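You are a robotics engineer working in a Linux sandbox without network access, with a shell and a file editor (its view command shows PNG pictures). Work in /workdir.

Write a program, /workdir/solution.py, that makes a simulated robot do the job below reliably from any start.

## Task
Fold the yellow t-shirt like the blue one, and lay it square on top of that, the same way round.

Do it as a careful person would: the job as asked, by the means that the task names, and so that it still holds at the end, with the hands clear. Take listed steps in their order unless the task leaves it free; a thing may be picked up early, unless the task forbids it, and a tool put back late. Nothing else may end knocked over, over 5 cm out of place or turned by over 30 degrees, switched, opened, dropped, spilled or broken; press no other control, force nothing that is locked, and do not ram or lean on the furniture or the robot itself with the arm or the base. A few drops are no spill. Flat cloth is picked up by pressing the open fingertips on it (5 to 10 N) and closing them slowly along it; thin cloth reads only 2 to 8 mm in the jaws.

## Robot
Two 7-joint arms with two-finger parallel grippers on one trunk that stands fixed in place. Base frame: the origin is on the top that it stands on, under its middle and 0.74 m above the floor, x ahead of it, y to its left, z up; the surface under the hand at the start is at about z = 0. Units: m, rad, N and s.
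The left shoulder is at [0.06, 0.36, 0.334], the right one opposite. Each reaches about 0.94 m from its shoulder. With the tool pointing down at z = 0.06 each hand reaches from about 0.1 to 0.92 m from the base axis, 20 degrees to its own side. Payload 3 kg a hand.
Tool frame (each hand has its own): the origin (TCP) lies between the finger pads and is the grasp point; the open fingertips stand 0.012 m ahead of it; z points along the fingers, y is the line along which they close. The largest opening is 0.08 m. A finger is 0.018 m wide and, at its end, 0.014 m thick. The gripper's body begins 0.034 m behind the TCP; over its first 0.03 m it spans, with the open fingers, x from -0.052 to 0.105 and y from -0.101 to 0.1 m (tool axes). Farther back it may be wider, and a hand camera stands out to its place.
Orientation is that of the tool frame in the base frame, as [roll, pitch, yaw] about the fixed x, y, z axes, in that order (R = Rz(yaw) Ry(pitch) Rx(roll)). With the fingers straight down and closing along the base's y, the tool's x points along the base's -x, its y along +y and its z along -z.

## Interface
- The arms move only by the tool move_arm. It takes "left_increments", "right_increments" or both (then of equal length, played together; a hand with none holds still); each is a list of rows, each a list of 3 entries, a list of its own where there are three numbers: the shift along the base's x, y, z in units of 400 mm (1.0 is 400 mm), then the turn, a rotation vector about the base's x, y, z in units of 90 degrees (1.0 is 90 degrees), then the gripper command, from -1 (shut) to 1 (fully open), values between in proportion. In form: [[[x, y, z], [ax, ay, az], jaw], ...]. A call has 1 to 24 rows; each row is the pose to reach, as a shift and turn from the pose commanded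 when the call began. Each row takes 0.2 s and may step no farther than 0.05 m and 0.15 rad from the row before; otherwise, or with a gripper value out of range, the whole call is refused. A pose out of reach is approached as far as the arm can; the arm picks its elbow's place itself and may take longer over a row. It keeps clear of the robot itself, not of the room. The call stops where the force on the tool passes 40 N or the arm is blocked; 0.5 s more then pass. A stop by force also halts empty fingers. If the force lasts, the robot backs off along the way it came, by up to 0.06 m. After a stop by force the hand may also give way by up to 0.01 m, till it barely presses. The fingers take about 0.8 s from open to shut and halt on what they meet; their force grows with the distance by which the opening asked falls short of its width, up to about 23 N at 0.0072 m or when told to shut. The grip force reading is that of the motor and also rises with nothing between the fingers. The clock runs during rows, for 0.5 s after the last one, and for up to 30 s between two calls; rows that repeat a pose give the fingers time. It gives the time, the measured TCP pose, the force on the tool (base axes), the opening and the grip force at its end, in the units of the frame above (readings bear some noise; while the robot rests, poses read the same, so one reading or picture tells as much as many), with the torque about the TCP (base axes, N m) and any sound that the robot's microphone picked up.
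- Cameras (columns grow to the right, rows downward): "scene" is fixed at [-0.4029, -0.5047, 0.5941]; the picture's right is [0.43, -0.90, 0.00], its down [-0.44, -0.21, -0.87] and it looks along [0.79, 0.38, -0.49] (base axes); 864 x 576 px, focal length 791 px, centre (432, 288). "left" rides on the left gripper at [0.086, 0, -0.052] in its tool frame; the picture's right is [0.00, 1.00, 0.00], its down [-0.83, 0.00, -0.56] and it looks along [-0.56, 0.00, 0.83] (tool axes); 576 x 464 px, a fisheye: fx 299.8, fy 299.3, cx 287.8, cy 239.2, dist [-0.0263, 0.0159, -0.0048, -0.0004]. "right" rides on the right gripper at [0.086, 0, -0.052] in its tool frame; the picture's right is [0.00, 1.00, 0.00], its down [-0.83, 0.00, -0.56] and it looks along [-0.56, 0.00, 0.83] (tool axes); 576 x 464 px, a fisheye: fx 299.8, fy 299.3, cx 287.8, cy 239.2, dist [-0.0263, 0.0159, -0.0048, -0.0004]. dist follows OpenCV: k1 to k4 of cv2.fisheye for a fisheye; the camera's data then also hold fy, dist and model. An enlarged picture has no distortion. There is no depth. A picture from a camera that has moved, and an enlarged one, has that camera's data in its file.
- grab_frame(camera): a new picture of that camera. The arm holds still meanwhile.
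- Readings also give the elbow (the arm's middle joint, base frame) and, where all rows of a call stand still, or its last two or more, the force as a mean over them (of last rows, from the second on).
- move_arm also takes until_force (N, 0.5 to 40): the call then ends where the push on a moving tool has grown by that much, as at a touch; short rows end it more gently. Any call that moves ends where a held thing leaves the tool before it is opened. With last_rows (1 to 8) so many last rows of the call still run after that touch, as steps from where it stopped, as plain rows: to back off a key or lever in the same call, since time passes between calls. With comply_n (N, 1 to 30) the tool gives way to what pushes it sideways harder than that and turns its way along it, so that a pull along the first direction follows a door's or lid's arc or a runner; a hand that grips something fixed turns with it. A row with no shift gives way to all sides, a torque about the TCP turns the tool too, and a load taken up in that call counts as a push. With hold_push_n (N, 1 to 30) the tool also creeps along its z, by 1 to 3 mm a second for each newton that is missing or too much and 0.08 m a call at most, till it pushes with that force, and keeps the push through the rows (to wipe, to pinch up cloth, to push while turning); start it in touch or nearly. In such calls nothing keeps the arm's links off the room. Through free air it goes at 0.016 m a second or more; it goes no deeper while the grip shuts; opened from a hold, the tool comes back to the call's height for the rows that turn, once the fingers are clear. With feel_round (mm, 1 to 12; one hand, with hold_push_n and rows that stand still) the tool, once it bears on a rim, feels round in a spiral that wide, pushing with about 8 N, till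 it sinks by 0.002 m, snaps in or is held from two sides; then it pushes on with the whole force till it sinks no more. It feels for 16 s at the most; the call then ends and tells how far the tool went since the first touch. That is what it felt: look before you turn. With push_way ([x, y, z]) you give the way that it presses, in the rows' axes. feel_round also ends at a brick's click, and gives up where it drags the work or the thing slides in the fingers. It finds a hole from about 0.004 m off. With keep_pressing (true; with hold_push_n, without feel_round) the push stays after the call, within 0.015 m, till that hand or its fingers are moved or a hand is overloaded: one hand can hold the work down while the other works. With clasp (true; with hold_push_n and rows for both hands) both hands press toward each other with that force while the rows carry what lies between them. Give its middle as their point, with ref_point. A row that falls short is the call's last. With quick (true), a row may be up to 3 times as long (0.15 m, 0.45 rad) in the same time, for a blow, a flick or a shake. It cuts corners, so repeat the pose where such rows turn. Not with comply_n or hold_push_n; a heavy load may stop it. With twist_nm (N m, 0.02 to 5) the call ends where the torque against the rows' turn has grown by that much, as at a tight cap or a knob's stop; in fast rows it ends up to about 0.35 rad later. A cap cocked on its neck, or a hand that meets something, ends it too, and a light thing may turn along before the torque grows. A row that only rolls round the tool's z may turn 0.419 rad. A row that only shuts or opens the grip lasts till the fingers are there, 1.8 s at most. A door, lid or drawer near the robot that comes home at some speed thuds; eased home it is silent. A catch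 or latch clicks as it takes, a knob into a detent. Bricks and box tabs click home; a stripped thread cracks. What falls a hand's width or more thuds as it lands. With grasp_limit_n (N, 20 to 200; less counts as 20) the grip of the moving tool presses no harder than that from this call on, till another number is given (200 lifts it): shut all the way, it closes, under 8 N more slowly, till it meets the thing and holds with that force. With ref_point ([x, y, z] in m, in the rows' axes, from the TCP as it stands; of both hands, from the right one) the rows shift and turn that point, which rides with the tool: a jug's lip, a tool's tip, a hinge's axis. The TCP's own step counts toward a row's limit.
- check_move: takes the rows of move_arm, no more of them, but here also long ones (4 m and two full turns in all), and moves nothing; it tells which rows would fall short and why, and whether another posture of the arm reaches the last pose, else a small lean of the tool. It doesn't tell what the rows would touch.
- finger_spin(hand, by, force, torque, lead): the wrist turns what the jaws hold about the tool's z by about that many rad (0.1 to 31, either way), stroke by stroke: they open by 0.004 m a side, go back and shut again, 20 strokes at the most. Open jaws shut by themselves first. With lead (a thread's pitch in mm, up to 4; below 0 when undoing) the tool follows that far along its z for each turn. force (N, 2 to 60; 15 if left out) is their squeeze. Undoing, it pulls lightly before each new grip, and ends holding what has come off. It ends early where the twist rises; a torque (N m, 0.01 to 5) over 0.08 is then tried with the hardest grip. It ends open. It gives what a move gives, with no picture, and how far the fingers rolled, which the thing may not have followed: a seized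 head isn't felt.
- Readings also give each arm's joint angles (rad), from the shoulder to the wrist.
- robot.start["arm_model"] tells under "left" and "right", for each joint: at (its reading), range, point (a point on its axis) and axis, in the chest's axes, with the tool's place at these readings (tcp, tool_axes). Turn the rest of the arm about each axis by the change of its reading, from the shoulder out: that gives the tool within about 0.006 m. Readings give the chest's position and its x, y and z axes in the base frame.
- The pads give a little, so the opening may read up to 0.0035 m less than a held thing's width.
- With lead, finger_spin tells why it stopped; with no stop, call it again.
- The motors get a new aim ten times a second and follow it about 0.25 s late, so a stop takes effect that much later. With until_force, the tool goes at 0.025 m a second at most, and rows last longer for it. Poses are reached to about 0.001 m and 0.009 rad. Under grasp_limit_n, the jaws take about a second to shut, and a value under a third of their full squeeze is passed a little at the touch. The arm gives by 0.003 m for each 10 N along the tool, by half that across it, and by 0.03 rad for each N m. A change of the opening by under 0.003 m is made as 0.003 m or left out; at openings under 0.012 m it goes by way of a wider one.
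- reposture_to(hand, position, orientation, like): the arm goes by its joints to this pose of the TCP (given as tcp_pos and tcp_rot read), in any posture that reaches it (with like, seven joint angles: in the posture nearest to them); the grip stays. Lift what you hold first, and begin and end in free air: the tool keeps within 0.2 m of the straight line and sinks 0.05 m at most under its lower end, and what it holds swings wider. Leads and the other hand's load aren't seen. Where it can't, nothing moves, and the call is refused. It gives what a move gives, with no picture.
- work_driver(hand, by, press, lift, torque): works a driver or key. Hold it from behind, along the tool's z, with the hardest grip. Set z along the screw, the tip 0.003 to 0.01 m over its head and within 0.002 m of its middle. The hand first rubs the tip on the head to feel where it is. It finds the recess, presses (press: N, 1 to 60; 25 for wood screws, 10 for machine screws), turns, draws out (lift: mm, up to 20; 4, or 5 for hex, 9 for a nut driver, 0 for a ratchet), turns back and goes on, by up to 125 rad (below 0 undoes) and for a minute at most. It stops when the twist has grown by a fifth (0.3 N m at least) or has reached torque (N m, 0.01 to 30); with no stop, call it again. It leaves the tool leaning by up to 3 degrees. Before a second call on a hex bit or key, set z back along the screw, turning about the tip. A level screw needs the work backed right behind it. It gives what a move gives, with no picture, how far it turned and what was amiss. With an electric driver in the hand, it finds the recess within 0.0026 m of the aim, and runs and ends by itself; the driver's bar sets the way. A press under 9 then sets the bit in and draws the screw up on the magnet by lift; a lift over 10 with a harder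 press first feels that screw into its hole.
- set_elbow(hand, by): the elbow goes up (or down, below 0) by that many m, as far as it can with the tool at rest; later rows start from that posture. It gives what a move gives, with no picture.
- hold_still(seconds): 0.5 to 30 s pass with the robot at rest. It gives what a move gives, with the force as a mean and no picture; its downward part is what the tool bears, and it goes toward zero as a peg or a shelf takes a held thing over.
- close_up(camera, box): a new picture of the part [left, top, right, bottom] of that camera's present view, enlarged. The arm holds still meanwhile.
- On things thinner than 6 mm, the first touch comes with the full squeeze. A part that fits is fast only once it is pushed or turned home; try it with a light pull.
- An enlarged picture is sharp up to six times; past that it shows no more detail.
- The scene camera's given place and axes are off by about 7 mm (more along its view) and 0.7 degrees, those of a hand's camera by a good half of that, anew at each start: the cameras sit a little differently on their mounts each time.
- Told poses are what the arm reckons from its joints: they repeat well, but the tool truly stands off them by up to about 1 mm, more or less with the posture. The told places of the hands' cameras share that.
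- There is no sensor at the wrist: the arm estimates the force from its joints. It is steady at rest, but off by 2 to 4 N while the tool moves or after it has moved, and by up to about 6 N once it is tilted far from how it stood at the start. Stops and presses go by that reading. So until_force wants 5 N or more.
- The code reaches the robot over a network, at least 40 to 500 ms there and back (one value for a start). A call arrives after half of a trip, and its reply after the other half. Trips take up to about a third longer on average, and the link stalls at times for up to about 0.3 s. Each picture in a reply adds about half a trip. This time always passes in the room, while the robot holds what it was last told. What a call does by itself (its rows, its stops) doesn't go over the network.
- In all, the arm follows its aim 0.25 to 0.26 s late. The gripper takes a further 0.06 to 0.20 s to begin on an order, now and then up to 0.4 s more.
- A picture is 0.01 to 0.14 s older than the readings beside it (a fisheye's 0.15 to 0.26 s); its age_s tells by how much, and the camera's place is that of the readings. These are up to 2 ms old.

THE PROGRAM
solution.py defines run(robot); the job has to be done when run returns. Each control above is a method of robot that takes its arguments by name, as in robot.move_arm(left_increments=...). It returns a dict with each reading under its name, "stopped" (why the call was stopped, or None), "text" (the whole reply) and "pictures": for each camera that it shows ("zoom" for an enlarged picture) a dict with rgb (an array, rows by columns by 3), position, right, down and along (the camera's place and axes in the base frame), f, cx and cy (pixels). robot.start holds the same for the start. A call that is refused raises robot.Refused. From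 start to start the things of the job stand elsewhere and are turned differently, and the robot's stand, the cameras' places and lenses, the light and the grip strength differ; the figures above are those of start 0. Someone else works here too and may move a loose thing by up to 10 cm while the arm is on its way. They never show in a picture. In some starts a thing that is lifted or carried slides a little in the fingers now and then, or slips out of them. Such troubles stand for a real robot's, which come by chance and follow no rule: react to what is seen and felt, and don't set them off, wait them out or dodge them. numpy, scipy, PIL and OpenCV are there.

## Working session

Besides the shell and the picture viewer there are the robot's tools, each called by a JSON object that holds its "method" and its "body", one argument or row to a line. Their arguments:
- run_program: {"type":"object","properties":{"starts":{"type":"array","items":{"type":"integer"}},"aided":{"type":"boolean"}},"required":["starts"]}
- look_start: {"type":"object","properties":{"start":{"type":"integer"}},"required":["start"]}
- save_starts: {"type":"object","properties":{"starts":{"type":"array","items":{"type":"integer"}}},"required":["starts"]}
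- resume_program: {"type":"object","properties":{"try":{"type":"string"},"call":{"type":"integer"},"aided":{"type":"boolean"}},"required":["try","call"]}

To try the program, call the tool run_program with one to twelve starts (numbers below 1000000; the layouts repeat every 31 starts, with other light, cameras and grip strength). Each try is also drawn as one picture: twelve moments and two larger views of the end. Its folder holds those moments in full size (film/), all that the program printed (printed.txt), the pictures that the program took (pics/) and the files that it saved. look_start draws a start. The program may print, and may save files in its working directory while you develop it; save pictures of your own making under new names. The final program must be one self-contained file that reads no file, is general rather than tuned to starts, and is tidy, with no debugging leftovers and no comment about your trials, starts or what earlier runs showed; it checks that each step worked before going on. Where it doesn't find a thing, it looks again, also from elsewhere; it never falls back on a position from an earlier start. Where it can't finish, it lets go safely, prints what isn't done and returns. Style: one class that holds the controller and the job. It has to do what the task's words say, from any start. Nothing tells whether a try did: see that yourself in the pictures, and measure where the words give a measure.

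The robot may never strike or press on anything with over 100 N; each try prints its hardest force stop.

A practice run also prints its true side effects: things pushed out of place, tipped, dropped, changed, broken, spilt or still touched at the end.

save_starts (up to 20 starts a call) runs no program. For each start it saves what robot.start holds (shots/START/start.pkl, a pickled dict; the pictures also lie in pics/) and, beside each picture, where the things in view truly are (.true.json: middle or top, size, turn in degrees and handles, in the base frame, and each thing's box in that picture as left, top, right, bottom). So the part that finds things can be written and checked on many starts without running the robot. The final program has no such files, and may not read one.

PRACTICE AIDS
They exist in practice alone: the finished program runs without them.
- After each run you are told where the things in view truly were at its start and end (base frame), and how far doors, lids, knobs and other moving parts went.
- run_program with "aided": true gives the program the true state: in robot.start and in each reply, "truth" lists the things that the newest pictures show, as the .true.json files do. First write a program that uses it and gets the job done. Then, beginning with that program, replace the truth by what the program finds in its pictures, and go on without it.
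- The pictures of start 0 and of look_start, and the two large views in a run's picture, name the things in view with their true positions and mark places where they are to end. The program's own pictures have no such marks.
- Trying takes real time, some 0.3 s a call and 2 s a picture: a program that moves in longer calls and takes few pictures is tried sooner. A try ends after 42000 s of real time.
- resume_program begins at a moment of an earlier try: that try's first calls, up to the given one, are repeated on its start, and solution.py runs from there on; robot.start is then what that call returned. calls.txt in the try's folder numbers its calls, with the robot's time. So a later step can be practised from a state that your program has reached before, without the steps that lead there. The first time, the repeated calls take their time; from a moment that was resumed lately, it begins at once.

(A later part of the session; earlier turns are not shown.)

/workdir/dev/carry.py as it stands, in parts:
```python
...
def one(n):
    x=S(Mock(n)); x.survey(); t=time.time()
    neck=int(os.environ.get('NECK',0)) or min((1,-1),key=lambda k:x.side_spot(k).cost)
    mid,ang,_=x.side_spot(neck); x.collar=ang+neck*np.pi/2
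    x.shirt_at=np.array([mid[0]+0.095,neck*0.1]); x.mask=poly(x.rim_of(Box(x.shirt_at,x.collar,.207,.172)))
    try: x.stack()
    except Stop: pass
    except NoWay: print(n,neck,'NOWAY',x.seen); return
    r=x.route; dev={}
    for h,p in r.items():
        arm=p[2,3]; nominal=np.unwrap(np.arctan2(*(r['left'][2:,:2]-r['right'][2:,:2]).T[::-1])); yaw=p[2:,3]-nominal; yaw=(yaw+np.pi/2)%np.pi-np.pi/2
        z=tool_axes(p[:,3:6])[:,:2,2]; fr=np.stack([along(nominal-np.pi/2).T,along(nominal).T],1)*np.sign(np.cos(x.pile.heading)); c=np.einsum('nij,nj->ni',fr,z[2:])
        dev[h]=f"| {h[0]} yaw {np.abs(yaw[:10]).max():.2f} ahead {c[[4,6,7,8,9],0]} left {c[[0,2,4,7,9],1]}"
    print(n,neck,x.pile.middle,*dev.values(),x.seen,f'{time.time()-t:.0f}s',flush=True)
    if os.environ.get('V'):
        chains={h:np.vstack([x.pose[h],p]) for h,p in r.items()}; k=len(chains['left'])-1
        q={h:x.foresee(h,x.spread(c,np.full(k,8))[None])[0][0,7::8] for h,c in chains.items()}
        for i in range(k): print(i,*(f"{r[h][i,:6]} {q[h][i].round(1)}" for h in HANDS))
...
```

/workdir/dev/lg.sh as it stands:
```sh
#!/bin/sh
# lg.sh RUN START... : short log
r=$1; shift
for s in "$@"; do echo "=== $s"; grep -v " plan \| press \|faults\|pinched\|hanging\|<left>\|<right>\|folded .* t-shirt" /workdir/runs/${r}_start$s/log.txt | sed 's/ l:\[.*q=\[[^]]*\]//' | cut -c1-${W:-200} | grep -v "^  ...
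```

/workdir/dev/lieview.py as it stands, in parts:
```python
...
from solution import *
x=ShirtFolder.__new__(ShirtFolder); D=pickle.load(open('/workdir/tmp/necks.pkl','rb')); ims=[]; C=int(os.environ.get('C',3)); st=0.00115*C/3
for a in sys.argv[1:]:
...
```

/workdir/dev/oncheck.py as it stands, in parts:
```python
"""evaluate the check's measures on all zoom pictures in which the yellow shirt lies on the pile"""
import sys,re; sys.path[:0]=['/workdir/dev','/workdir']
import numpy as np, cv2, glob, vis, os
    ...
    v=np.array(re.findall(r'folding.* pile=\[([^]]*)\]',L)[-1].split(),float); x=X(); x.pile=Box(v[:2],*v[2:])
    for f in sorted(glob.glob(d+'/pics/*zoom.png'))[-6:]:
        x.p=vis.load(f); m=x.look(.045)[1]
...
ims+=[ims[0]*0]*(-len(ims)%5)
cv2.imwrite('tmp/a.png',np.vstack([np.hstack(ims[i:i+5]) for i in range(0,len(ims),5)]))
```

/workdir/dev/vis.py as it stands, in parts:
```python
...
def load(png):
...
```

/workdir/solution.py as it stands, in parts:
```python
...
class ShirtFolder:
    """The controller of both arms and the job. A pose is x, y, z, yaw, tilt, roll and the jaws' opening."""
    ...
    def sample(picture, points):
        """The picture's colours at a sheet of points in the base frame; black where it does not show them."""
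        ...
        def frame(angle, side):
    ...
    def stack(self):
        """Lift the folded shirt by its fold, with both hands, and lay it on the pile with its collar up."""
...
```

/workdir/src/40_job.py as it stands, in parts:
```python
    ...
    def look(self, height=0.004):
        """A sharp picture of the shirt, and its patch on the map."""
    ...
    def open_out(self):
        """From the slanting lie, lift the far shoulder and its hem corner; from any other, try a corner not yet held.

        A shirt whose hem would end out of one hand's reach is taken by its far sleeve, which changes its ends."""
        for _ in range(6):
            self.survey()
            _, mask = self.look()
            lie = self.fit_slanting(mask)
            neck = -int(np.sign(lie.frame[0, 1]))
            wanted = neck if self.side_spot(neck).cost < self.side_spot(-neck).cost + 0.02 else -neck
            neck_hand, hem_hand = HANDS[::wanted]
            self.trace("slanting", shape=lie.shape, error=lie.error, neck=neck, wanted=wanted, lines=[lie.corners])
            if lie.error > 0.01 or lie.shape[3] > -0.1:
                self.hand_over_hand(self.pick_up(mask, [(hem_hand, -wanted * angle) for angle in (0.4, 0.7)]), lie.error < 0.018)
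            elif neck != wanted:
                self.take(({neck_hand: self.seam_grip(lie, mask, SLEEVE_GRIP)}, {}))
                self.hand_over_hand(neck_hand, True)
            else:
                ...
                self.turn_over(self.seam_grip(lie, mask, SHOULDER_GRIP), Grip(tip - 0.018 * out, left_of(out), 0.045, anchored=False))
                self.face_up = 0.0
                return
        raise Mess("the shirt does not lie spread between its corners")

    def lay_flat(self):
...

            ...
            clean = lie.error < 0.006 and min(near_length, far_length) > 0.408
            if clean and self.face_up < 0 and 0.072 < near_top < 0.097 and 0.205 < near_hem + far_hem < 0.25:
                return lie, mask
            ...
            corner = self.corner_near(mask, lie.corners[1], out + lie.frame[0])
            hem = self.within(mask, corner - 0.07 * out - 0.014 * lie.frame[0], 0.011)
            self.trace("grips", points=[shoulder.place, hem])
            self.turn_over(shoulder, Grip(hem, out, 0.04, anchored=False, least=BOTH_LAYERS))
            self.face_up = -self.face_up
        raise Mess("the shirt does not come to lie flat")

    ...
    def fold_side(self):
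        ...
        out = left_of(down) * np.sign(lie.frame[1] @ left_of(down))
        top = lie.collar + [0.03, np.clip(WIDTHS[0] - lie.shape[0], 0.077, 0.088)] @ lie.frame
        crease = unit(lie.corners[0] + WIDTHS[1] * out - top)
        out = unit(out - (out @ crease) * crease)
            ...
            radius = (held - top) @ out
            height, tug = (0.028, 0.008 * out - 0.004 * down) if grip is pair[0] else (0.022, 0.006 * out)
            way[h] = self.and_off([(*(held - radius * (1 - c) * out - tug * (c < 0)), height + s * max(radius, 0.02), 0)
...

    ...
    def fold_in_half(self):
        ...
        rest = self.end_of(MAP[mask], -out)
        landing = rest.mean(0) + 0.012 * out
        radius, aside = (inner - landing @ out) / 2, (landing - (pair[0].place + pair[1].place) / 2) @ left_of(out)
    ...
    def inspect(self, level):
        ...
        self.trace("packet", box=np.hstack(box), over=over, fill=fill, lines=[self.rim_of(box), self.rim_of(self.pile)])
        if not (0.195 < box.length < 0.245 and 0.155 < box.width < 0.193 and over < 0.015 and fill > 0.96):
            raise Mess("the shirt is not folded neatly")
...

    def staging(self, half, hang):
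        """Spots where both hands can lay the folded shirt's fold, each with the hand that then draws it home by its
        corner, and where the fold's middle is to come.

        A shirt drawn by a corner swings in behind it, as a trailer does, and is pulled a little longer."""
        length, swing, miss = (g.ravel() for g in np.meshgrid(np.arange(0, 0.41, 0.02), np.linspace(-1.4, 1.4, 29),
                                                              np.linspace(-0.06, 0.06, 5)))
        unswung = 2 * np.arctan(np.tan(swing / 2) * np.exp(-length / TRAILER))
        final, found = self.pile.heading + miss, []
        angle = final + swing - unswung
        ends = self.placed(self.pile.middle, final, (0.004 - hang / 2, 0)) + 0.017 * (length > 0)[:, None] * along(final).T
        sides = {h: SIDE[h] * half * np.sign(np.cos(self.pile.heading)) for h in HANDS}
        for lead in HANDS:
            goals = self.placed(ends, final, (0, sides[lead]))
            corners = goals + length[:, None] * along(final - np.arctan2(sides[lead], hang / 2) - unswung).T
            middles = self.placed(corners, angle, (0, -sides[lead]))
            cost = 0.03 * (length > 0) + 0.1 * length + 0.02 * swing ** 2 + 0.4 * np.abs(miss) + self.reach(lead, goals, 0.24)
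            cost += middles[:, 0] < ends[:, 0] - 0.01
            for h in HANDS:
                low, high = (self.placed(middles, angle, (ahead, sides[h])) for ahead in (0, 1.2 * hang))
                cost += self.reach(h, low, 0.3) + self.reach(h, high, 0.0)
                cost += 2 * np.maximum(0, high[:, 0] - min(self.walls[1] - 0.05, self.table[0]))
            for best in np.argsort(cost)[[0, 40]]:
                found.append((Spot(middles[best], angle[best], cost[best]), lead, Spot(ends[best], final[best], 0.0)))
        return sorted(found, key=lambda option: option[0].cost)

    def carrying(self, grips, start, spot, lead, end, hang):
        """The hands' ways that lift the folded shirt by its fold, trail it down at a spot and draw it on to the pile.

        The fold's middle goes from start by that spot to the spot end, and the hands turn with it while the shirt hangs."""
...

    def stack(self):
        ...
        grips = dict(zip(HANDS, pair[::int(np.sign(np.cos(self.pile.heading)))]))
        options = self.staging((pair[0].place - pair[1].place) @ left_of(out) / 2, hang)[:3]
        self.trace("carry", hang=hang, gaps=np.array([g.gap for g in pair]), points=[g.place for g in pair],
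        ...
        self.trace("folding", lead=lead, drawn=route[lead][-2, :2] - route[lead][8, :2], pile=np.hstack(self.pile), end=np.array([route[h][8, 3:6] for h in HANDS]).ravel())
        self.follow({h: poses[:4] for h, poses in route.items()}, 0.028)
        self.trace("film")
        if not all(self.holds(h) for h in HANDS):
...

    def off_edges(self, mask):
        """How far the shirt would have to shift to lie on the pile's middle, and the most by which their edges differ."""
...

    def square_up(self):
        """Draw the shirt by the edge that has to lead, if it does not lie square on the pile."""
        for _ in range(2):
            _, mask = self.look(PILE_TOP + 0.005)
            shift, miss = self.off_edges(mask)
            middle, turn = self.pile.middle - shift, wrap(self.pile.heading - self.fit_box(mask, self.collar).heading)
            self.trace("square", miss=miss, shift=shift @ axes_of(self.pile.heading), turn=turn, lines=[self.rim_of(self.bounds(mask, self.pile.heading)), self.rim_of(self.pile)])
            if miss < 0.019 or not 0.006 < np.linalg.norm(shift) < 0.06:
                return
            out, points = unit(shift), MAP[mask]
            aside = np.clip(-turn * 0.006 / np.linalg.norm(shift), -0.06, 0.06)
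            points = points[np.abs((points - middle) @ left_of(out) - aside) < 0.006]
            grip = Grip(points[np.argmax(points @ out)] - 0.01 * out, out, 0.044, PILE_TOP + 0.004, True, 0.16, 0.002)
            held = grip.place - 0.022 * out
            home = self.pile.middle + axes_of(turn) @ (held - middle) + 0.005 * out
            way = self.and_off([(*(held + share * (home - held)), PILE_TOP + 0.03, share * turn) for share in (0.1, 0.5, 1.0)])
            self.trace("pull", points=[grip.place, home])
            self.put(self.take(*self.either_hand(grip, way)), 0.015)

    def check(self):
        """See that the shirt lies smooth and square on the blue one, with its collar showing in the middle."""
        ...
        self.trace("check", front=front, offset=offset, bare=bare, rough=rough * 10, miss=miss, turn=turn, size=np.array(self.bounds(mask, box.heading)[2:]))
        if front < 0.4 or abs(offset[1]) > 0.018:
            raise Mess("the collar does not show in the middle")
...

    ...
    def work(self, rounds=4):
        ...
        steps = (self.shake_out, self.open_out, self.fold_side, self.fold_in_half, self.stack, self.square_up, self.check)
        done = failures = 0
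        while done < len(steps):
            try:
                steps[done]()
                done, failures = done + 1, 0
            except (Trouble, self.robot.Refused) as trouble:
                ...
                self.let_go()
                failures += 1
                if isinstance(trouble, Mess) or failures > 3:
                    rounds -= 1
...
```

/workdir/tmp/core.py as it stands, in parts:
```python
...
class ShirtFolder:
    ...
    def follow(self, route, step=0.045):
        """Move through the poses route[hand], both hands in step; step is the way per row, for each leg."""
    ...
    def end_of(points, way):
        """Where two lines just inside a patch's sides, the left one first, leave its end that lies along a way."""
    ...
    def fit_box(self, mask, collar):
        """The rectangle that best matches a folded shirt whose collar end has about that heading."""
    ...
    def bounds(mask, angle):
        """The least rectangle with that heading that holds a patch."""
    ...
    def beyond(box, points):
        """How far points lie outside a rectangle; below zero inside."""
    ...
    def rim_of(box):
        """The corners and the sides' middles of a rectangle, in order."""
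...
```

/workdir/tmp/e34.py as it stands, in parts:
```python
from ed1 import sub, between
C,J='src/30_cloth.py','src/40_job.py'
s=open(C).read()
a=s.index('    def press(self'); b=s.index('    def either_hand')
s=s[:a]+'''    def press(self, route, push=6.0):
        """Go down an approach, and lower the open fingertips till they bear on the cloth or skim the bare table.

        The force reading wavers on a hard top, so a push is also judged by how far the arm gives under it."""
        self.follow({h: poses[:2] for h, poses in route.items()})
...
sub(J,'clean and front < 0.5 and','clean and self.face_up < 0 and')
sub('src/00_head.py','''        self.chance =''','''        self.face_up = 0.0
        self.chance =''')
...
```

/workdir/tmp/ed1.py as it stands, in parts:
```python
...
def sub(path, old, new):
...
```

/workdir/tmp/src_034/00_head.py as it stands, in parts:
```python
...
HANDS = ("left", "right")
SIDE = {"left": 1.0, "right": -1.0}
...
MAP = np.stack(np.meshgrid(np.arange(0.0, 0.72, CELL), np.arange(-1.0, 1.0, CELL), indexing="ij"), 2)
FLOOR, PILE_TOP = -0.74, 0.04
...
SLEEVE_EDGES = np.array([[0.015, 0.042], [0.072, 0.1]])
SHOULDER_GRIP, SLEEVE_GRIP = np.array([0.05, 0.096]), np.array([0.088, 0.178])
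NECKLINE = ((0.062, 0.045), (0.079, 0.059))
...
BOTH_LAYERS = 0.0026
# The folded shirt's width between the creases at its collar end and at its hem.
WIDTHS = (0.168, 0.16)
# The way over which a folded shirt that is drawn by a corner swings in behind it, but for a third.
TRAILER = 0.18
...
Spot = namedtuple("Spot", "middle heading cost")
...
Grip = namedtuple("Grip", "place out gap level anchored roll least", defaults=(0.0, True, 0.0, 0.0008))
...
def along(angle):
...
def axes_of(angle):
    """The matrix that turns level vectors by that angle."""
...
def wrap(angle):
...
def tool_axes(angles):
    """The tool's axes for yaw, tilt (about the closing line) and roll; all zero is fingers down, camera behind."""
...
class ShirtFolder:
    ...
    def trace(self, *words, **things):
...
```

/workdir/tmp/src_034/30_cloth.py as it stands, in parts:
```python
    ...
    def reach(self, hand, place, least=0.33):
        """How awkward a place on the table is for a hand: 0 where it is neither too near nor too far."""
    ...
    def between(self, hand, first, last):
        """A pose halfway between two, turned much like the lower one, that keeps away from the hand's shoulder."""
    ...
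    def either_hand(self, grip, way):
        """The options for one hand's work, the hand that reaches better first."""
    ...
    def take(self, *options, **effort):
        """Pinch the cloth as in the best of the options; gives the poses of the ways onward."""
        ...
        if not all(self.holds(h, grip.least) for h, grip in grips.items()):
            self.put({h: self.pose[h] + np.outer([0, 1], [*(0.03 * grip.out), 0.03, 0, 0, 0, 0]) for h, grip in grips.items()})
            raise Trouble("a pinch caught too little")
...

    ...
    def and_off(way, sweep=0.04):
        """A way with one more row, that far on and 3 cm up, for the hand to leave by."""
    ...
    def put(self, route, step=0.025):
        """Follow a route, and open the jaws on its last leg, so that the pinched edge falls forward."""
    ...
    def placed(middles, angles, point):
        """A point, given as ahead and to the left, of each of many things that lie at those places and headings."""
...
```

```bash
cd /workdir && cat > dev/side.py <<'EOF'
"""last lie, and the following strip and packet pictures, in the lie's frame"""
import sys,re,pickle,os,glob; sys.path[:0]=['/workdir/dev','/workdir']
import numpy as np, cv2, vis
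from solution import *
x=ShirtFolder.__new__(ShirtFolder); D=pickle.load(open('/workdir/tmp/necks.pkl','rb')); ims=[]; st=float(os.environ.get('ST',0.0013))
for n in sys.argv[1:]:
    f,lie,s=D[n][-1]; z=sorted(glob.glob(os.path.dirname(f)+'/*zoom.png')); i=z.index(f)
    for g in z[i:i+2]:
        p=vis.load(g)
        grid = np.stack(np.meshgrid(np.arange(-0.03, 0.47, st), np.arange(0.25, -0.15, -st)), 2)
        im=np.ascontiguousarray(x.sample(p, np.dstack([lie.collar + grid @ lie.frame, np.full(grid.shape[:2], .004)]))[...,::-1])
        px=lambda q:np.round(np.column_stack([(q[:,0]+.03)/st,(0.25-q[:,1])/st])).astype(np.int32)
        cv2.polylines(im,[px((lie.corners-lie.collar)@lie.frame.T)],True,(255,255,0),1)
        cv2.putText(im,f'{n} {os.path.basename(g)[:3]}',(4,14),0,.5,(255,0,255),1); ims.append(im)
ims+=[ims[0]*0]*(-len(ims)%4)
cv2.imwrite('tmp/a.png',np.vstack([np.hstack(ims[i:i+4]) for i in range(0,len(ims),4)]))
EOF
python dev/side.py 034_37 034_90 034_91 034_73 033_40 033_55
```

```text
(no output)
```

View /workdir/tmp/a.png

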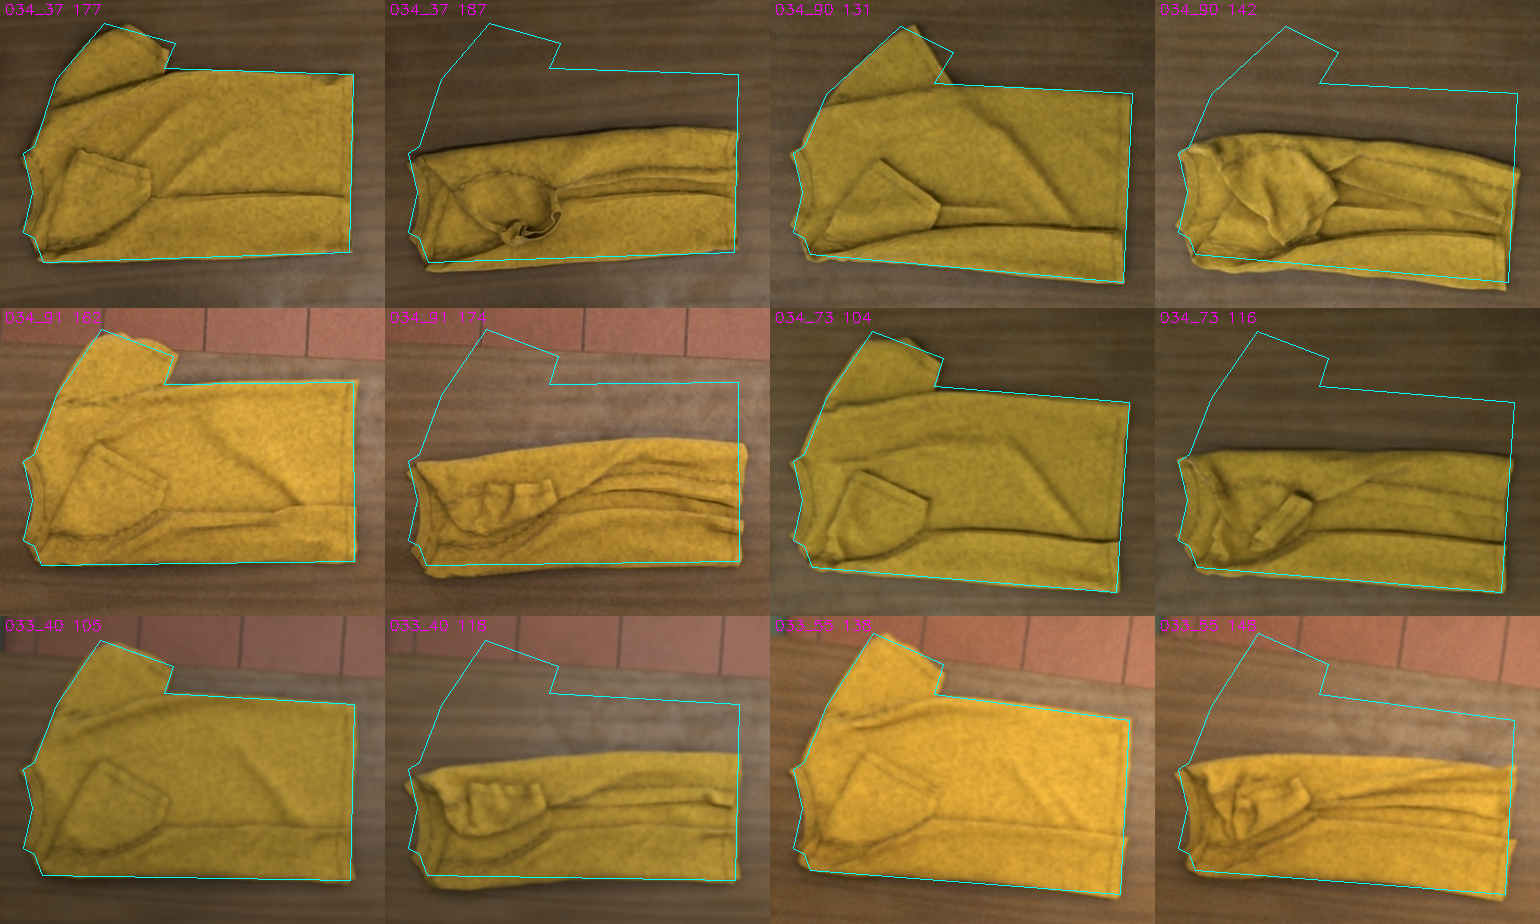

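```bash
cd /workdir && cat > tmp/e.py <<'EOF'
from ed1 import *
P='src/00_head.py'
sub(P,'np.array([0.05, 0.096])','np.array([0.05, 0.09])')
sub(P,'''# The folded shirt's width between the creases at its collar end and at its hem.
WIDTHS = (0.168, 0.16)''','''# The folded shirt's width between its creases.
WIDTH = 0.164''')
sub(P,'''        self.face_up = 0.0
''','''        self.face_up = 0.0
        self.failures = 0
''')
P='src/30_cloth.py'
sub(P,'''            self.put({h: self.pose[h] + np.outer([0, 1], [*(0.03 * grip.out), 0.03, 0, 0, 0, 0]) for h, grip in grips.items()})''',
'''            self.put({h: self.pose[h] + np.outer([0, 0.03], [*(grip.anchored * grip.out), 1, 0, 0, 0, 0])
                      for h, grip in grips.items()})''')
P='src/40_job.py'
sub(P,'0.072 < near_top < 0.097','0.068 < near_top < 0.093')
sub(P,'corner - 0.07 * out - 0.014 * lie.frame[0], 0.011)','corner - 0.07 * out - (0.017 + 0.022 * self.failures) * lie.frame[0], 0.011)')
sub(P,'''            self.face_up = -self.face_up
''','''            self.face_up, self.failures = -self.face_up, 0
''')
sub(P,'[0.03, np.clip(WIDTHS[0] - lie.shape[0], 0.077, 0.088)]','[0.03, WIDTH / 2]')
sub(P,'WIDTHS[1]','WIDTH')
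sub(P,'(0.028, 0.008 * out - 0.004 * down)','(0.03, -0.015 * out - 0.004 * down)')
sub(P,'rest.mean(0) + 0.012 * out','rest.mean(0) + 0.019 * out')
between(P,'    def staging(','    def carrying(','''    def staging(self, half, hang):
        """Spots where both hands lay the folded shirt's fold, each with the hand that lets go last and where the fold's
        middle is to come: right on the pile or, as that may be out of one hand's reach, beside it, to be drawn home.

        A shirt drawn by a corner swings in behind it, as a trailer does, and is pulled a little longer."""
        length, swing, miss = (g.ravel() for g in np.meshgrid(np.arange(0.16, 0.41, 0.02), np.linspace(-1.4, 1.4, 29),
                                                              np.linspace(-0.06, 0.06, 5)))
        unswung = 2 * np.arctan(np.tan(swing / 2) * np.exp(-length / TRAILER))
        final, found = self.pile.heading + miss, []
        angle = final + swing - unswung
        ends = self.placed(self.pile.middle, final, (0.024 - hang / 2, 0))
        sides = {h: SIDE[h] * half * np.sign(np.cos(self.pile.heading)) for h in HANDS}
        for lead in HANDS:
            goals = self.placed(ends, final, (0, sides[lead]))
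            corners = goals + length[:, None] * along(final - np.arctan2(sides[lead], hang / 2) - unswung).T
            middles = self.placed(corners, angle, (0, -sides[lead]))
            cost = 0.1 * length + 0.02 * swing ** 2 + 0.4 * np.abs(miss) + self.reach(lead, goals, 0.24)
            cost += (middles[:, 0] < ends[:, 0] - 0.01) | (self.beyond(self.pile, middles) < -0.01)
            for h in HANDS:
                low, high = (self.placed(middles, angle, (ahead, sides[h])) for ahead in (0, 1.2 * hang))
                cost += self.reach(h, low, 0.3) + self.reach(h, high, 0.0)
                cost += 2 * np.maximum(0, high[:, 0] - min(self.walls[1] - 0.05, self.table[0]))
            for best in np.argsort(cost)[[0, 40]]:
                found.append((Spot(middles[best], angle[best], cost[best]), lead, Spot(ends[best], final[best], 0.0)))
        home = Spot(self.pile.middle + (0.004 - hang / 2) * along(self.pile.heading), self.pile.heading, 0.0)
        direct = [(home, lead, home) for lead in sorted(HANDS, key=lambda h: -SIDE[h] * home.middle[1])]
        return direct[:2 * (abs(home.middle[1]) < 0.545)] + sorted(found, key=lambda option: option[0].cost)[:2]

''')
sub(P,'/ 2, hang)[:3]','/ 2, hang)')
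sub(P,'''        self.follow({h: poses[:4] for h, poses in route.items()}, 0.028)
''','''        ahead = along(self.pile.heading)
        for poses in route.values():
            poses[7:, :2] += 0.02 * (0.39 - tool_axes(poses[8, 3:6])[:2, 2] @ ahead) * ahead
        self.follow({h: poses[:4] for h, poses in route.items()}, 0.028)
''')
between(P,'    def square_up(','    def check(','''    def square_up(self):
        """Draw the shirt on by its fold, if that has stopped short of the pile's end."""
        for _ in range(2):
            _, mask = self.look(PILE_TOP + 0.005)
            shift, miss = self.off_edges(mask)
            middle, turn = self.pile.middle - shift, wrap(self.pile.heading - self.fit_box(mask, self.collar).heading)
            self.trace("square", miss=miss, shift=shift @ axes_of(self.pile.heading), turn=turn, lines=[self.rim_of(self.bounds(mask, self.pile.heading)), self.rim_of(self.pile)])
            out = -along(self.pile.heading - turn)
            if miss < 0.019 or not 0.008 < shift @ out < 0.06:
                return
            grip = Grip(self.end_of(MAP[mask], out).mean(0) - 0.01 * out, out, 0.044, PILE_TOP + 0.004, True, 0.16, 0.002)
            held = grip.place - 0.022 * out
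            home = self.pile.middle + axes_of(turn) @ (held - middle) + 0.005 * out
            way = self.and_off([(*(held + share * (home - held)), PILE_TOP + 0.03, share * turn) for share in (0.1, 0.5, 1.0)])
            self.trace("pull", points=[grip.place, home])
            self.put(self.take(*self.either_hand(grip, way)), 0.015)

''')
sub(P,'front < 0.4 or abs(offset[1]) > 0.018','front < 0.31 or abs(offset[1]) > 0.016')
sub(P,'0.155 < box.width < 0.193','0.155 < box.width < 0.197')
sub(P,'''        done = failures = 0
        while''','''        done = 0
        while''')
sub(P,'done, failures = done + 1, 0','done, self.failures = done + 1, 0')
sub(P,'''                failures += 1
                if isinstance(trouble, Mess) or failures > 3:''','''                self.failures += 1
                if isinstance(trouble, Mess) or self.failures > 3:''')
sub(P,'done = failures = 0','done = self.failures = 0')
EOF
PYTHONPATH=tmp python tmp/e.py && dev/build.sh dev/e12.py && sed -i "s/print(n,neck,x.pile.middle,/print(n,neck,x.pile.middle,round(x.pile.heading,2),'draw',max(np.linalg.norm(r[h][-2,:2]-r[h][11,:2])*(r[h][-2,2]<.1) for h in HANDS).round(2),/" dev/carry.py && time dev/dryall.sh carry 0 10 11 12 20 28 6 13 14 19 26
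```

```text
Still running in the background as job /tmp/bash_jobs.1000/e9a6c1e2bc49 (pid 6297).
```

```bash
cat /tmp/bash_jobs.1000/e9a6c1e2bc49/stdout /tmp/bash_jobs.1000/e9a6c1e2bc49/stderr
```

```text
0 -1 [ 0.22 -0.6 ] 0.08 draw 0.32 | l yaw 0.06 ahead [-0.05 -0.02  0.16  0.34  0.28] left [-0.11 -0.4  -0.47 -0.39 -0.43] | r yaw 0.12 ahead [0.68 0.34 0.17 0.37 0.36] left [0.53 0.44 0.16 0.38 0.35] [(9.3, 0.003)] 8s
6 1 [ 0.21 -0.15] 0.61 draw 0.0 | l yaw 0.09 ahead [-0.08  0.03  0.04  0.16  0.09] left [-0.29 -0.27 -0.32 -0.03 -0.07] | r yaw 0.31 ahead [-0.21 -0.29 -0.54 -0.62 -0.59] left [ 0.15 -0.02 -0.03  0.15  0.46] [(23.2, 0.009)] 109s
10 -1 [ 0.16 -0.59] 0.03 draw 0.32 | l yaw 0.11 ahead [0.03 0.01 0.16 0.23 0.09] left [ 0.01 -0.3  -0.25 -0.23 -0.45] | r yaw 0.48 ahead [0.08 0.   0.09 0.26 0.28] left [0.44 0.24 0.2  0.29 0.38] [(8.9, 0.005)] 13s
11 -1 [ 0.3  -0.46] -0.54 draw 0.0 | l yaw 0.12 ahead [0.52 0.22 0.21 0.37 0.33] left [-0.06 -0.29 -0.31 -0.28 -0.24] | r yaw 0.26 ahead [ 0.   -0.11 -0.41 -0.49 -0.48] left [0.38 0.3  0.12 0.29 0.52] [(15.4, 0.005)] 40s
12 -1 [ 0.32 -0.51] 0.55 draw 0.2 | l yaw 0.07 ahead [-0.03  0.    0.15  0.35  0.25] left [-0.   -0.36 -0.38 -0.42 -0.26] | r yaw 0.15 ahead [ 0.06 -0.03  0.15  0.3   0.25] left [0.6  0.44 0.36 0.37 0.47] [(8.7, 0.004)] 6s
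13 1 [ 0.3  -0.22] -0.13 draw 0.0 | l yaw 0.33 ahead [0.21 0.22 0.32 0.32 0.29] left [-0.4  -0.34 -0.19 -0.44 -0.43] | r yaw 0.17 ahead [-0.02 -0.18 -0.35 -0.44 -0.52] left [ 0.11  0.03  0.01 -0.29 -0.33] [(16.4, 0.006)] 89s
14 1 [ 0.28 -0.24] 0.16 draw 0.0 | l yaw 0.07 ahead [0.01 0.01 0.14 0.29 0.25] left [-0.34 -0.26 -0.03 -0.15 -0.14] | r yaw 0.31 ahead [-0.21 -0.37 -0.5  -0.63 -0.66] left [ 0.11  0.14  0.08 -0.15 -0.14] [(35.7, 0.015), (18.7, 0.014)] 203s
19 1 [ 0.19 -0.15] 0.45 draw 0.18 | l yaw 0.18 ahead [ 0.22 -0.1   0.07  0.4   0.4 ] left [-0.36 -0.13 -0.27 -0.19 -0.09] | r yaw 0.08 ahead [0.35 0.08 0.15 0.2  0.12] left [ 0.1   0.15 -0.13  0.26  0.37] [(58.1, 0.022), (47.8, 0.026), (6.5, 0.003)] 233s
20 1 [ 0.26 -0.5 ] 0.31 draw 0.24 | l yaw 0.05 ahead [-0.1  -0.03  0.13  0.28  0.32] left [-0.1  -0.09 -0.11 -0.34 -0.12] | r yaw 0.14 ahead [0.09 0.02 0.05 0.12 0.1 ] left [0.25 0.24 0.02 0.08 0.31] [(216.3, 0.049), (264.5, 0.054), (63.4, 0.031), (6.4, 0.006)] 373s
26 1 [ 0.32 -0.33] 0.3 draw 0.0 | l yaw 0.25 ahead [-0.12 -0.27 -0.25 -0.19 -0.36] left [-0.38 -0.43 -0.25 -0.1  -0.07] | r yaw 0.20 ahead [ 0.04 -0.02 -0.16 -0.16 -0.18] left [0.06 0.12 0.04 0.23 0.5 ] [(12.4, 0.003)] 48s
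28 -1 [ 0.29 -0.54] -0.23 draw 0.0 | l yaw 0.25 ahead [ 0.5   0.21  0.17 -0.04 -0.25] left [-0.04 -0.26 -0.64 -0.59 -0.43] | r yaw 0.21 ahead [-0.01 -0.02  0.06  0.19  0.13] left [0.4  0.33 0.17 0.4  0.45] [(14.5, 0.006)] 57s

real	10m28.544s
user	18m38.110s
sys	0m51.843s
```

{"method": "run_program", "body": {
  "starts": [76,104,75,74,68,64],
  "aided": true
}}

```text
start 76: the program ran to its end; ended at 307 s after 129 calls; force stops 0; side effects: none; picture: runs/035_start76/film.png
truly, at the start (base frame, m): yellow t-shirt middle [0.194, 0.1, 0.022], its own corners (two of the hem, then the upper outer ends) [[0.144, 0.076, 0.003], [0.198, 0.106, 0.002], [0.228, 0.039, 0.001], [0.148, 0.214, 0.002]], the middle of its top edge [0.239, 0.136, 0.002], 22% lying open; wooden peg middle [0.516, 0.64, 0.012], turned -87.0 degrees; wooden peg middle [0.54, 0.64, 0.012], turned 88.0 degrees; peg tin middle [0.54, 0.64, 0.018], turned -90.0 degrees; wooden peg middle [0.563, 0.64, 0.012], turned -92.0 degrees
truly, at the end (base frame, m): yellow t-shirt middle [0.363, 0.382, 0.01], its own corners (two of the hem, then the upper outer ends) [[0.287, 0.112, 0.011], [0.325, 0.401, 0.037], [0.51, 0.473, 0.007], [0.411, 0.441, 0.014]], the middle of its top edge [0.341, 0.551, 0.002], 43% lying open

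start 104: the program ran to its end; ended at 440 s after 172 calls; force stops 0; side effects: none; picture: runs/035_start104/film.png
truly, at the start (base frame, m): yellow t-shirt middle [0.149, -0.141, 0.022], its own corners (two of the hem, then the upper outer ends) [[0.098, -0.163, 0.003], [0.154, -0.136, 0.002], [0.18, -0.204, 0.001], [0.109, -0.025, 0.002]], the middle of its top edge [0.196, -0.108, 0.002], 22% lying open; folded blue t-shirt middle [0.305, -0.464, 0.031], turned -122.0 degrees; folded white t-shirt middle [0.313, -0.461, 0.01], turned -124.0 degrees
truly, at the end (base frame, m): yellow t-shirt middle [0.389, 0.137, 0.026], its own corners (two of the hem, then the upper outer ends) [[0.401, -0.002, 0.005], [0.263, -0.009, 0.002], [0.367, 0.032, 0.031], [0.437, 0.16, 0.054]], the middle of its top edge [0.454, 0.142, 0.018], 27% lying open

start 75: the program ran to its end; ended at 359 s after 134 calls; force stops 0; side effects: none; picture: runs/035_start75/film.png
truly, at the start (base frame, m): yellow t-shirt middle [0.222, 0.056, 0.022], its own corners (two of the hem, then the upper outer ends) [[0.185, 0.015, 0.003], [0.223, 0.063, 0.002], [0.277, 0.013, 0.001], [0.135, 0.143, 0.001]], the middle of its top edge [0.249, 0.107, 0.002], 22% lying open; wooden peg middle [0.516, 0.54, 0.012], turned -87.0 degrees; wooden peg middle [0.54, 0.54, 0.012], turned 88.0 degrees; peg tin middle [0.54, 0.54, 0.018], turned -90.0 degrees; wooden peg middle [0.563, 0.54, 0.012], turned -92.0 degrees; folded blue t-shirt middle [0.301, -0.221, 0.031], turned -98.0 degrees; folded white t-shirt middle [0.311, -0.224, 0.01], turned -101.0 degrees
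truly, at the end (base frame, m): yellow t-shirt middle [0.327, 0.298, 0.011], its own corners (two of the hem, then the upper outer ends) [[0.283, 0.431, 0.026], [0.245, 0.169, 0.021], [0.387, 0.303, 0.011], [0.55, 0.313, 0.006]], the middle of its top edge [0.353, 0.433, 0.002], 39% lying open

start 74: the program ran to its end; ended at 746 s after 294 calls; force stops 0; side effects: none; picture: runs/035_start74/film.png
truly, at the start (base frame, m): yellow t-shirt middle [0.18, -0.157, 0.022], its own corners (two of the hem, then the upper outer ends) [[0.124, -0.16, 0.003], [0.186, -0.153, 0.002], [0.187, -0.227, 0.001], [0.181, -0.034, 0.002]], the middle of its top edge [0.235, -0.141, 0.002], 22% lying open; folded blue t-shirt middle [0.317, -0.504, 0.031], turned -59.0 degrees; folded white t-shirt middle [0.323, -0.499, 0.01], turned -62.0 degrees
truly, at the end (base frame, m): yellow t-shirt middle [0.379, -0.074, 0.01], its own corners (two of the hem, then the upper outer ends) [[0.411, 0.14, 0.004], [0.303, 0.129, 0.004], [0.419, -0.19, 0.019], [0.504, -0.107, 0.001]], the middle of its top edge [0.361, -0.261, 0.002], 57% lying open

start 68: the program ran to its end; ended at 424 s after 168 calls; force stops 0; side effects: none; picture: runs/035_start68/film.png
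truly, at the start (base frame, m): yellow t-shirt middle [0.17, 0.088, 0.022], its own corners (two of the hem, then the upper outer ends) [[0.12, 0.064, 0.003], [0.174, 0.094, 0.002], [0.203, 0.026, 0.001], [0.124, 0.202, 0.002]], the middle of its top edge [0.215, 0.124, 0.002], 22% lying open; wooden peg middle [0.516, 0.64, 0.012], turned -87.0 degrees; wooden peg middle [0.54, 0.64, 0.012], turned 88.0 degrees; peg tin middle [0.54, 0.64, 0.018], turned -90.0 degrees; wooden peg middle [0.563, 0.64, 0.012], turned -92.0 degrees
truly, at the end (base frame, m): yellow t-shirt middle [0.364, 0.336, 0.008], its own corners (two of the hem, then the upper outer ends) [[0.421, 0.287, 0.002], [0.28, 0.192, 0.014], [0.41, 0.392, 0.012], [0.569, 0.436, 0.006]], the middle of its top edge [0.335, 0.514, 0.002], 54% lying open

start 64: the program ran to its end; ended at 466 s after 181 calls; force stops 0; side effects: none; picture: runs/035_start64/film.png
truly, at the start (base frame, m): yellow t-shirt middle [0.248, -0.088, 0.022], its own corners (two of the hem, then the upper outer ends) [[0.303, -0.08, 0.003], [0.243, -0.092, 0.002], [0.234, -0.019, 0.001], [0.258, -0.21, 0.002]], the middle of its top edge [0.194, -0.108, 0.002], 22% lying open; folded blue t-shirt middle [0.298, 0.298, 0.031], turned 59.0 degrees; folded white t-shirt middle [0.29, 0.296, 0.01], turned 56.0 degrees
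truly, at the end (base frame, m): yellow t-shirt middle [0.408, -0.185, 0.028], its own corners (two of the hem, then the upper outer ends) [[0.349, -0.029, 0.009], [0.443, -0.008, 0.004], [0.388, -0.199, 0.019], [0.366, -0.216, 0.041]], the middle of its top edge [0.306, -0.212, 0.037], 28% lying open
```

```bash
cd /workdir; W=170 dev/lg.sh 035 76 104 75 74 68 64 | grep -v "survey\| hem \|state span\|film\|past"
```

```text
=== 76
  36.8   291 state length=0.404
  64.1   750 state length=0.472
  89.7   986 STOP stopped in row 4 (right hand): the force on the tool changed by as much as was asked; the commanded pose now lies on the row's line, as far 
  93.9  1040 state length=0.5
 121.8  1287 STOP stopped in row 5 (right hand): the force on the tool changed by as much as was asked; the commanded pose now lies on the row's line, as far 
 137.8  1389 slanting shape=[ 0.403  0.222  0.059 -0.102  0.1    1.119 -0.227  0.289] error=0.013 neck=1 wanted=1
 164.2  1568 state length=0.476
 181.8  1837 STOP stopped in row 2 (right hand): the force on the tool changed by as much as was asked; the commanded pose now lies on the row's line, as far 
 187.0  1944 state length=0.486
 211.8  2227 STOP stopped in row 3 (right hand): the force on the tool changed by as much as was asked; the commanded pose now lies on the row's line, as far 
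 215.5  2261 state length=0.5
 238.5  2406 STOP stopped in row 5 (right hand): the force on the tool changed by as much as was asked; the commanded pose now lies on the row's line, as far 
 255.6  2566 slanting shape=[ 0.405  0.154  0.037 -0.181 -0.04   1.138  0.047  0.281] error=0.006 neck=1 wanted=1
 304.8  2978 lie shape=[ 0.044  0.071  0.141 -0.012  0.461  0.368  0.417  0.635] error=0.025 front=0.273
 304.8  2978 state TROUBLE fold_side the shirt does not come to lie flat
 304.8  2978 enough
=== 104
  35.5   356 state length=0.272
  63.5   740 state length=0.5
 108.0  1126 slanting shape=[ 0.426  0.147  0.081 -0.228 -0.018  1.119 -0.118  0.276] error=0.007 neck=-1 wanted=-1
 151.4  1452 lie shape=[0.076 0.169 0.139 0.098 0.395 0.432 0.073 0.939] error=0.005 front=0.205
 190.9  1706 lie shape=[0.082 0.061 0.158 0.181 0.429 0.426 0.015 0.901] error=0.003 front=0.805
 218.6  1972 STOP stopped in row 6 (left hand): the force on the tool changed by as much as was asked; the commanded pose now lies on the row's line, as far a
 230.4  2055 lie shape=[ 0.078  0.118  0.139  0.124  0.417  0.435 -0.078  0.852] error=0.004 front=0.32
 256.7  2153 strip box=[ 0.371 -0.072 -1.559  0.416  0.172] over=0.004
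 256.7  2153 half landing=[ 0.371 -0.26 ] radius=0.185
 302.4  2283 packet box=[ 0.356 -0.085 -1.563  0.204  0.186] over=0.011 fill=1.014
 302.4  2283 carry hang=0.183 gaps=[0.036 0.041] options=[([0.0, 0.0, 0.0, 0.0, 0.0], 'right'), ([0.0, 0.0, 0.0, 0.0, 0.0], 'left'), ([0.14, 0.02, 0.23, 0.06, 0.28], 'rig
 349.3  2407 folding lead=right drawn=[0. 0.] pile=[ 0.304 -0.467 -0.543  0.22   0.181] end=[-2.064 -0.129  0.3    1.159 -0.634  0.39 ]
 357.4  2552 <scene> cross 0.005 [[0.445, -0.495, 0.095], [0.346, -0.592, 0.101], [0.417, -0.548, 0.123], [0.414, -0.58, 0.148]] neck [0.45, -0.539, 0.074] open 0.1 top 0
 378.0  2787 square miss=0.024 shift=[-0.002  0.004] turn=0.07
 380.0  2790 packet box=[ 0.309 -0.463 -0.613  0.233  0.195] over=0.02 fill=1.022
 380.0  2790 state TROUBLE check the shirt is not folded neatly
 415.9  3181 state length=0.306
 432.0  3402 enough
=== 75
  31.9   365 state length=0.338
  57.4   807 state length=0.5
 107.6  1245 slanting shape=[ 0.439  0.147  0.086 -0.219 -0.088  1.107 -0.095  0.276] error=0.006 neck=-1 wanted=1
 129.9  1373 state length=0.478
 156.1  1562 STOP stopped in row 3 (right hand): the force on the tool changed by as much as was asked; the commanded pose now lies on the row's line, as far 
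 160.1  1598 state length=0.5
 187.3  1886 STOP stopped in row 6 (right hand): the force on the tool changed by as much as was asked; the commanded pose now lies on the row's line, as far 
 207.9  2020 slanting shape=[ 0.375  0.191  0.1   -0.241 -0.129  1.112 -0.074  0.311] error=0.011 neck=1 wanted=1
 233.6  2185 state length=0.37
 258.5  2387 state length=0.5
 284.0  2719 STOP stopped in row 5 (right hand): the force on the tool changed by as much as was asked; the commanded pose now lies on the row's line, as far 
 304.3  2855 slanting shape=[ 0.341  0.165  0.081 -0.228  0.052  1.142 -0.2    0.281] error=0.006 neck=1 wanted=1
 339.9  3160 STOP stopped in row 3 (right hand): the force on the tool changed by as much as was asked; the commanded pose now lies on the row's line, as far 
 355.2  3285 lie shape=[ 0.035  0.065  0.147 -0.009  0.403  0.325  0.192  1.306] error=0.033 front=0.16
 355.2  3285 state TROUBLE fold_side the shirt does not come to lie flat
 355.2  3285 enough
=== 74
  21.8    62 STOP stopped in row 6 (left hand): the force on the tool changed by as much as was asked; the commanded pose now lies on the row's line, as far a
  35.6   289 state length=0.396
  60.2   616 state length=0.5
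  79.3   840 STOP stopped in row 4 (left hand): the force on the tool changed by as much as was asked; the commanded pose now lies on the row's line, as far a
  83.1   886 state length=0.5
 107.3  1234 STOP stopped in row 2 (left hand): the force on the tool changed by as much as was asked; the commanded pose now lies on the row's line, as far a
 112.0  1288 state length=0.5
 139.0  1513 STOP stopped in row 5 (left hand): the force on the tool changed by as much as was asked; the commanded pose now lies on the row's line, as far a
 159.1  1599 slanting shape=[ 0.417  0.212  0.055 -0.1    0.21   1.014 -0.18   0.277] error=0.011 neck=1 wanted=1
 184.6  1759 state length=0.456
 209.8  2106 STOP stopped in row 2 (left hand): the force on the tool changed by as much as was asked; the commanded pose now lies on the row's line, as far a
 215.0  2159 state length=0.454
 235.1  2332 STOP stopped in row 2 (left hand): the force on the tool changed by as much as was asked; the commanded pose now lies on the row's line, as far a
 240.4  2376 state length=0.5
 260.6  2632 STOP stopped in row 2 (left hand): the force on the tool changed by as much as was asked; the commanded pose now lies on the row's line, as far a
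 264.2  2677 state length=0.496
 287.7  2966 STOP stopped in row 2 (left hand): the force on the tool changed by as much as was asked; the commanded pose now lies on the row's line, as far a
 291.9  3024 state length=0.474
 315.0  3285 STOP stopped in row 2 (left hand): the force on the tool changed by as much as was asked; the commanded pose now lies on the row's line, as far a
 319.2  3329 state length=0.464
 343.9  3562 STOP stopped in row 3 (left hand): the force on the tool changed by as much as was asked; the commanded pose now lies on the row's line, as far a
 345.3  3571 state TROUBLE open_out the shirt does not come to hang by its corners
 360.2  3636 slanting shape=[ 0.263  0.079  0.07  -0.022 -0.228  0.829  0.219  0.247] error=0.052 neck=-1 wanted=-1
 368.6  3666 STOP stopped in row 6 (left hand): the force on the tool changed by as much as was asked; the commanded pose now lies on the row's line, as far a
 377.7  3775 state length=0.252
 405.3  4024 state length=0.498
 424.2  4187 STOP stopped in row 1 (left hand): the force on the tool changed by as much as was asked; the commanded pose now lies on the row's line, as far a
 428.0  4219 state length=0.472
 457.0  4449 STOP stopped in row 1 (left hand): the force on the tool changed by as much as was asked; the commanded pose now lies on the row's line, as far a
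 461.4  4481 state length=0.5
 482.7  4651 STOP stopped in row 5 (left hand): the force on the tool changed by as much as was asked; the commanded pose now lies on the row's line, as far a
 500.4  4749 slanting shape=[ 0.393  0.168  0.122 -0.245 -0.065  1.047 -0.141  0.312] error=0.014 neck=-1 wanted=-1
 527.9  4903 state length=0.5
 553.6  5089 STOP stopped in row 6 (left hand): the force on the tool changed by as much as was asked; the commanded pose now lies on the row's line, as far a
 573.8  5184 slanting shape=[ 0.413  0.173  0.083 -0.224 -0.149  1.154 -0.122  0.28 ] error=0.004 neck=-1 wanted=-1
 606.8  5317 STOP stopped in row 6 (left hand): the force on the tool changed by as much as was asked; the commanded pose now lies on the row's line, as far a
 620.0  5369 lie shape=[ 0.077  0.169  0.14   0.08   0.384  0.36  -0.009  1.03 ] error=0.009 front=0.364
 645.1  5486 STOP stopped in row 3 (left hand): the force on the tool changed by as much as was asked; the commanded pose now lies on the row's line, as far a
 657.8  5547 lie shape=[0.09  0.052 0.16  0.17  0.369 0.452 0.065 0.895] error=0.005 front=0.209
 683.7  5669 STOP stopped in row 6 (left hand): the force on the tool changed by as much as was asked; the commanded pose now lies on the row's line, as far a
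 695.9  5748 lie shape=[ 0.079  0.122  0.132  0.158  0.434  0.383 -0.237  0.954] error=0.005 front=0.465
 735.6  5961 lie shape=[ 0.08   0.04   0.135  0.182  0.438  0.373 -0.376  0.88 ] error=0.007 front=0.322
 735.6  5961 state TROUBLE fold_side the shirt does not come to lie flat
 735.6  5961 enough
=== 68
  28.2   204 state length=0.362
  56.0   681 state length=0.422
  79.8   968 STOP stopped in row 3 (right hand): the force on the tool changed by as much as was asked; the commanded pose now lies on the row's line, as far 
  85.4  1045 state length=0.5
 118.8  1385 STOP stopped in row 6 (right hand): the force on the tool changed by as much as was asked; the commanded pose now lies on the row's line, as far 
 134.7  1495 slanting shape=[ 0.419  0.164  0.065 -0.22  -0.073  1.072  0.02   0.281] error=0.005 neck=-1 wanted=1
 157.7  1627 state length=0.48
 175.8  1820 STOP stopped in row 2 (right hand): the force on the tool changed by as much as was asked; the commanded pose now lies on the row's line, as far 
 180.8  1888 state length=0.482
 200.8  2118 STOP stopped in row 2 (right hand): the force on the tool changed by as much as was asked; the commanded pose now lies on the row's line, as far 
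 205.0  2160 state length=0.474
 227.4  2376 STOP stopped in row 2 (right hand): the force on the tool changed by as much as was asked; the commanded pose now lies on the row's line, as far 
 231.4  2409 state length=0.476
 258.0  2792 STOP stopped in row 3 (right hand): the force on the tool changed by as much as was asked; the commanded pose now lies on the row's line, as far 
 261.9  2829 state length=0.5
 289.5  3094 STOP stopped in row 6 (right hand): the force on the tool changed by as much as was asked; the commanded pose now lies on the row's line, as far 
 306.4  3198 slanting shape=[ 0.415  0.147  0.115 -0.259 -0.096  1.033 -0.085  0.307] error=0.014 neck=-1 wanted=1
 325.2  3311 state length=0.5
 351.2  3570 STOP stopped in row 4 (right hand): the force on the tool changed by as much as was asked; the commanded pose now lies on the row's line, as far 
 375.1  3712 slanting shape=[ 0.377  0.155  0.075 -0.232 -0.069  1.054 -0.114  0.284] error=0.006 neck=1 wanted=1
 406.7  3865 STOP stopped in row 2 (right hand): the force on the tool changed by as much as was asked; the commanded pose now lies on the row's line, as far 
 421.0  3945 lie shape=[0.072 0.13  0.134 0.094 0.349 0.335 0.043 1.078] error=0.016 front=0.322
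 421.0  3945 state TROUBLE fold_side the shirt does not come to lie flat
 421.0  3945 enough
=== 64
  24.0   206 state length=0.338
  47.8   658 state length=0.492
  74.1   958 STOP stopped in row 6 (right hand): the force on the tool changed by as much as was asked; the commanded pose now lies on the row's line, as far 
  86.7  1075 slanting shape=[ 0.435  0.148  0.034 -0.149  0.098  1.103  0.105  0.282] error=0.005 neck=-1 wanted=-1
 135.8  1480 lie shape=[0.087 0.154 0.153 0.107 0.401 0.436 0.161 0.619] error=0.006 front=0.172
 165.1  1637 STOP stopped in row 6 (left hand): the force on the tool changed by as much as was asked; the commanded pose now lies on the row's line, as far a
 177.6  1719 lie shape=[0.082 0.074 0.16  0.164 0.427 0.438 0.05  0.821] error=0.002 front=0.919
 216.8  2043 lie shape=[0.081 0.121 0.152 0.115 0.42  0.44  0.006 0.872] error=0.003 front=0.199
 243.9  2163 strip box=[ 0.311 -0.373 -1.624  0.42   0.169] over=0.005
 243.9  2163 half landing=[ 0.298 -0.567] radius=0.191
 282.5  2309 packet box=[ 0.316 -0.079 -1.671  0.207  0.172] over=0.008 fill=1.007
 282.5  2309 carry hang=0.18 gaps=[0.036 0.044] options=[([0.0, 0.0, 0.0, 0.0, 0.0], 'left'), ([0.0, 0.0, 0.0, 0.0, 0.0], 'right'), ([-0.0, 0.16, 0.73, 0.0, 0.19], 'right
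 332.3  2571 state TROUBLE stack a pinch caught too little
 348.1  2588 packet box=[ 0.318 -0.076 -1.64   0.207  0.174] over=0.009 fill=1.008
 348.1  2588 carry hang=0.182 gaps=[0.036 0.042] options=[([0.0, 0.0, 0.0, 0.0, 0.0], 'left'), ([0.0, 0.0, 0.0, 0.0, 0.0], 'right'), ([-0.0, 0.16, 0.73, 0.0, 0.19], 'righ
 380.6  2721 folding lead=left drawn=[0. 0.] pile=[0.305 0.294 2.611 0.215 0.177] end=[-2.097 -0.263 -0.381  1.029 -0.232  0.43 ]
 388.3  2853 <scene> cross 0.003 [[0.172, 0.284, 0.075], [0.204, 0.397, 0.103], [0.198, 0.394, 0.152], [0.179, 0.396, 0.126]] neck [0.169, 0.369, 0.072] open 0.1 top 0.29
 412.9  3134 square miss=0.028 shift=[-0.001 -0.016] turn=-0.058
 412.9  3135 packet box=[0.301 0.283 2.674 0.228 0.183] over=0.011 fill=1.01
 412.9  3141 check front=0.871 offset=[0.001 0.007] bare=0.003 rough=0.06700000166893005 miss=0.028 turn=0.063 size=[0.243 0.197]
 420.2  3141 state TROUBLE check the shirt does not lie square on the pile
 443.3  3360 state length=0.298
 457.8  3559 enough
```

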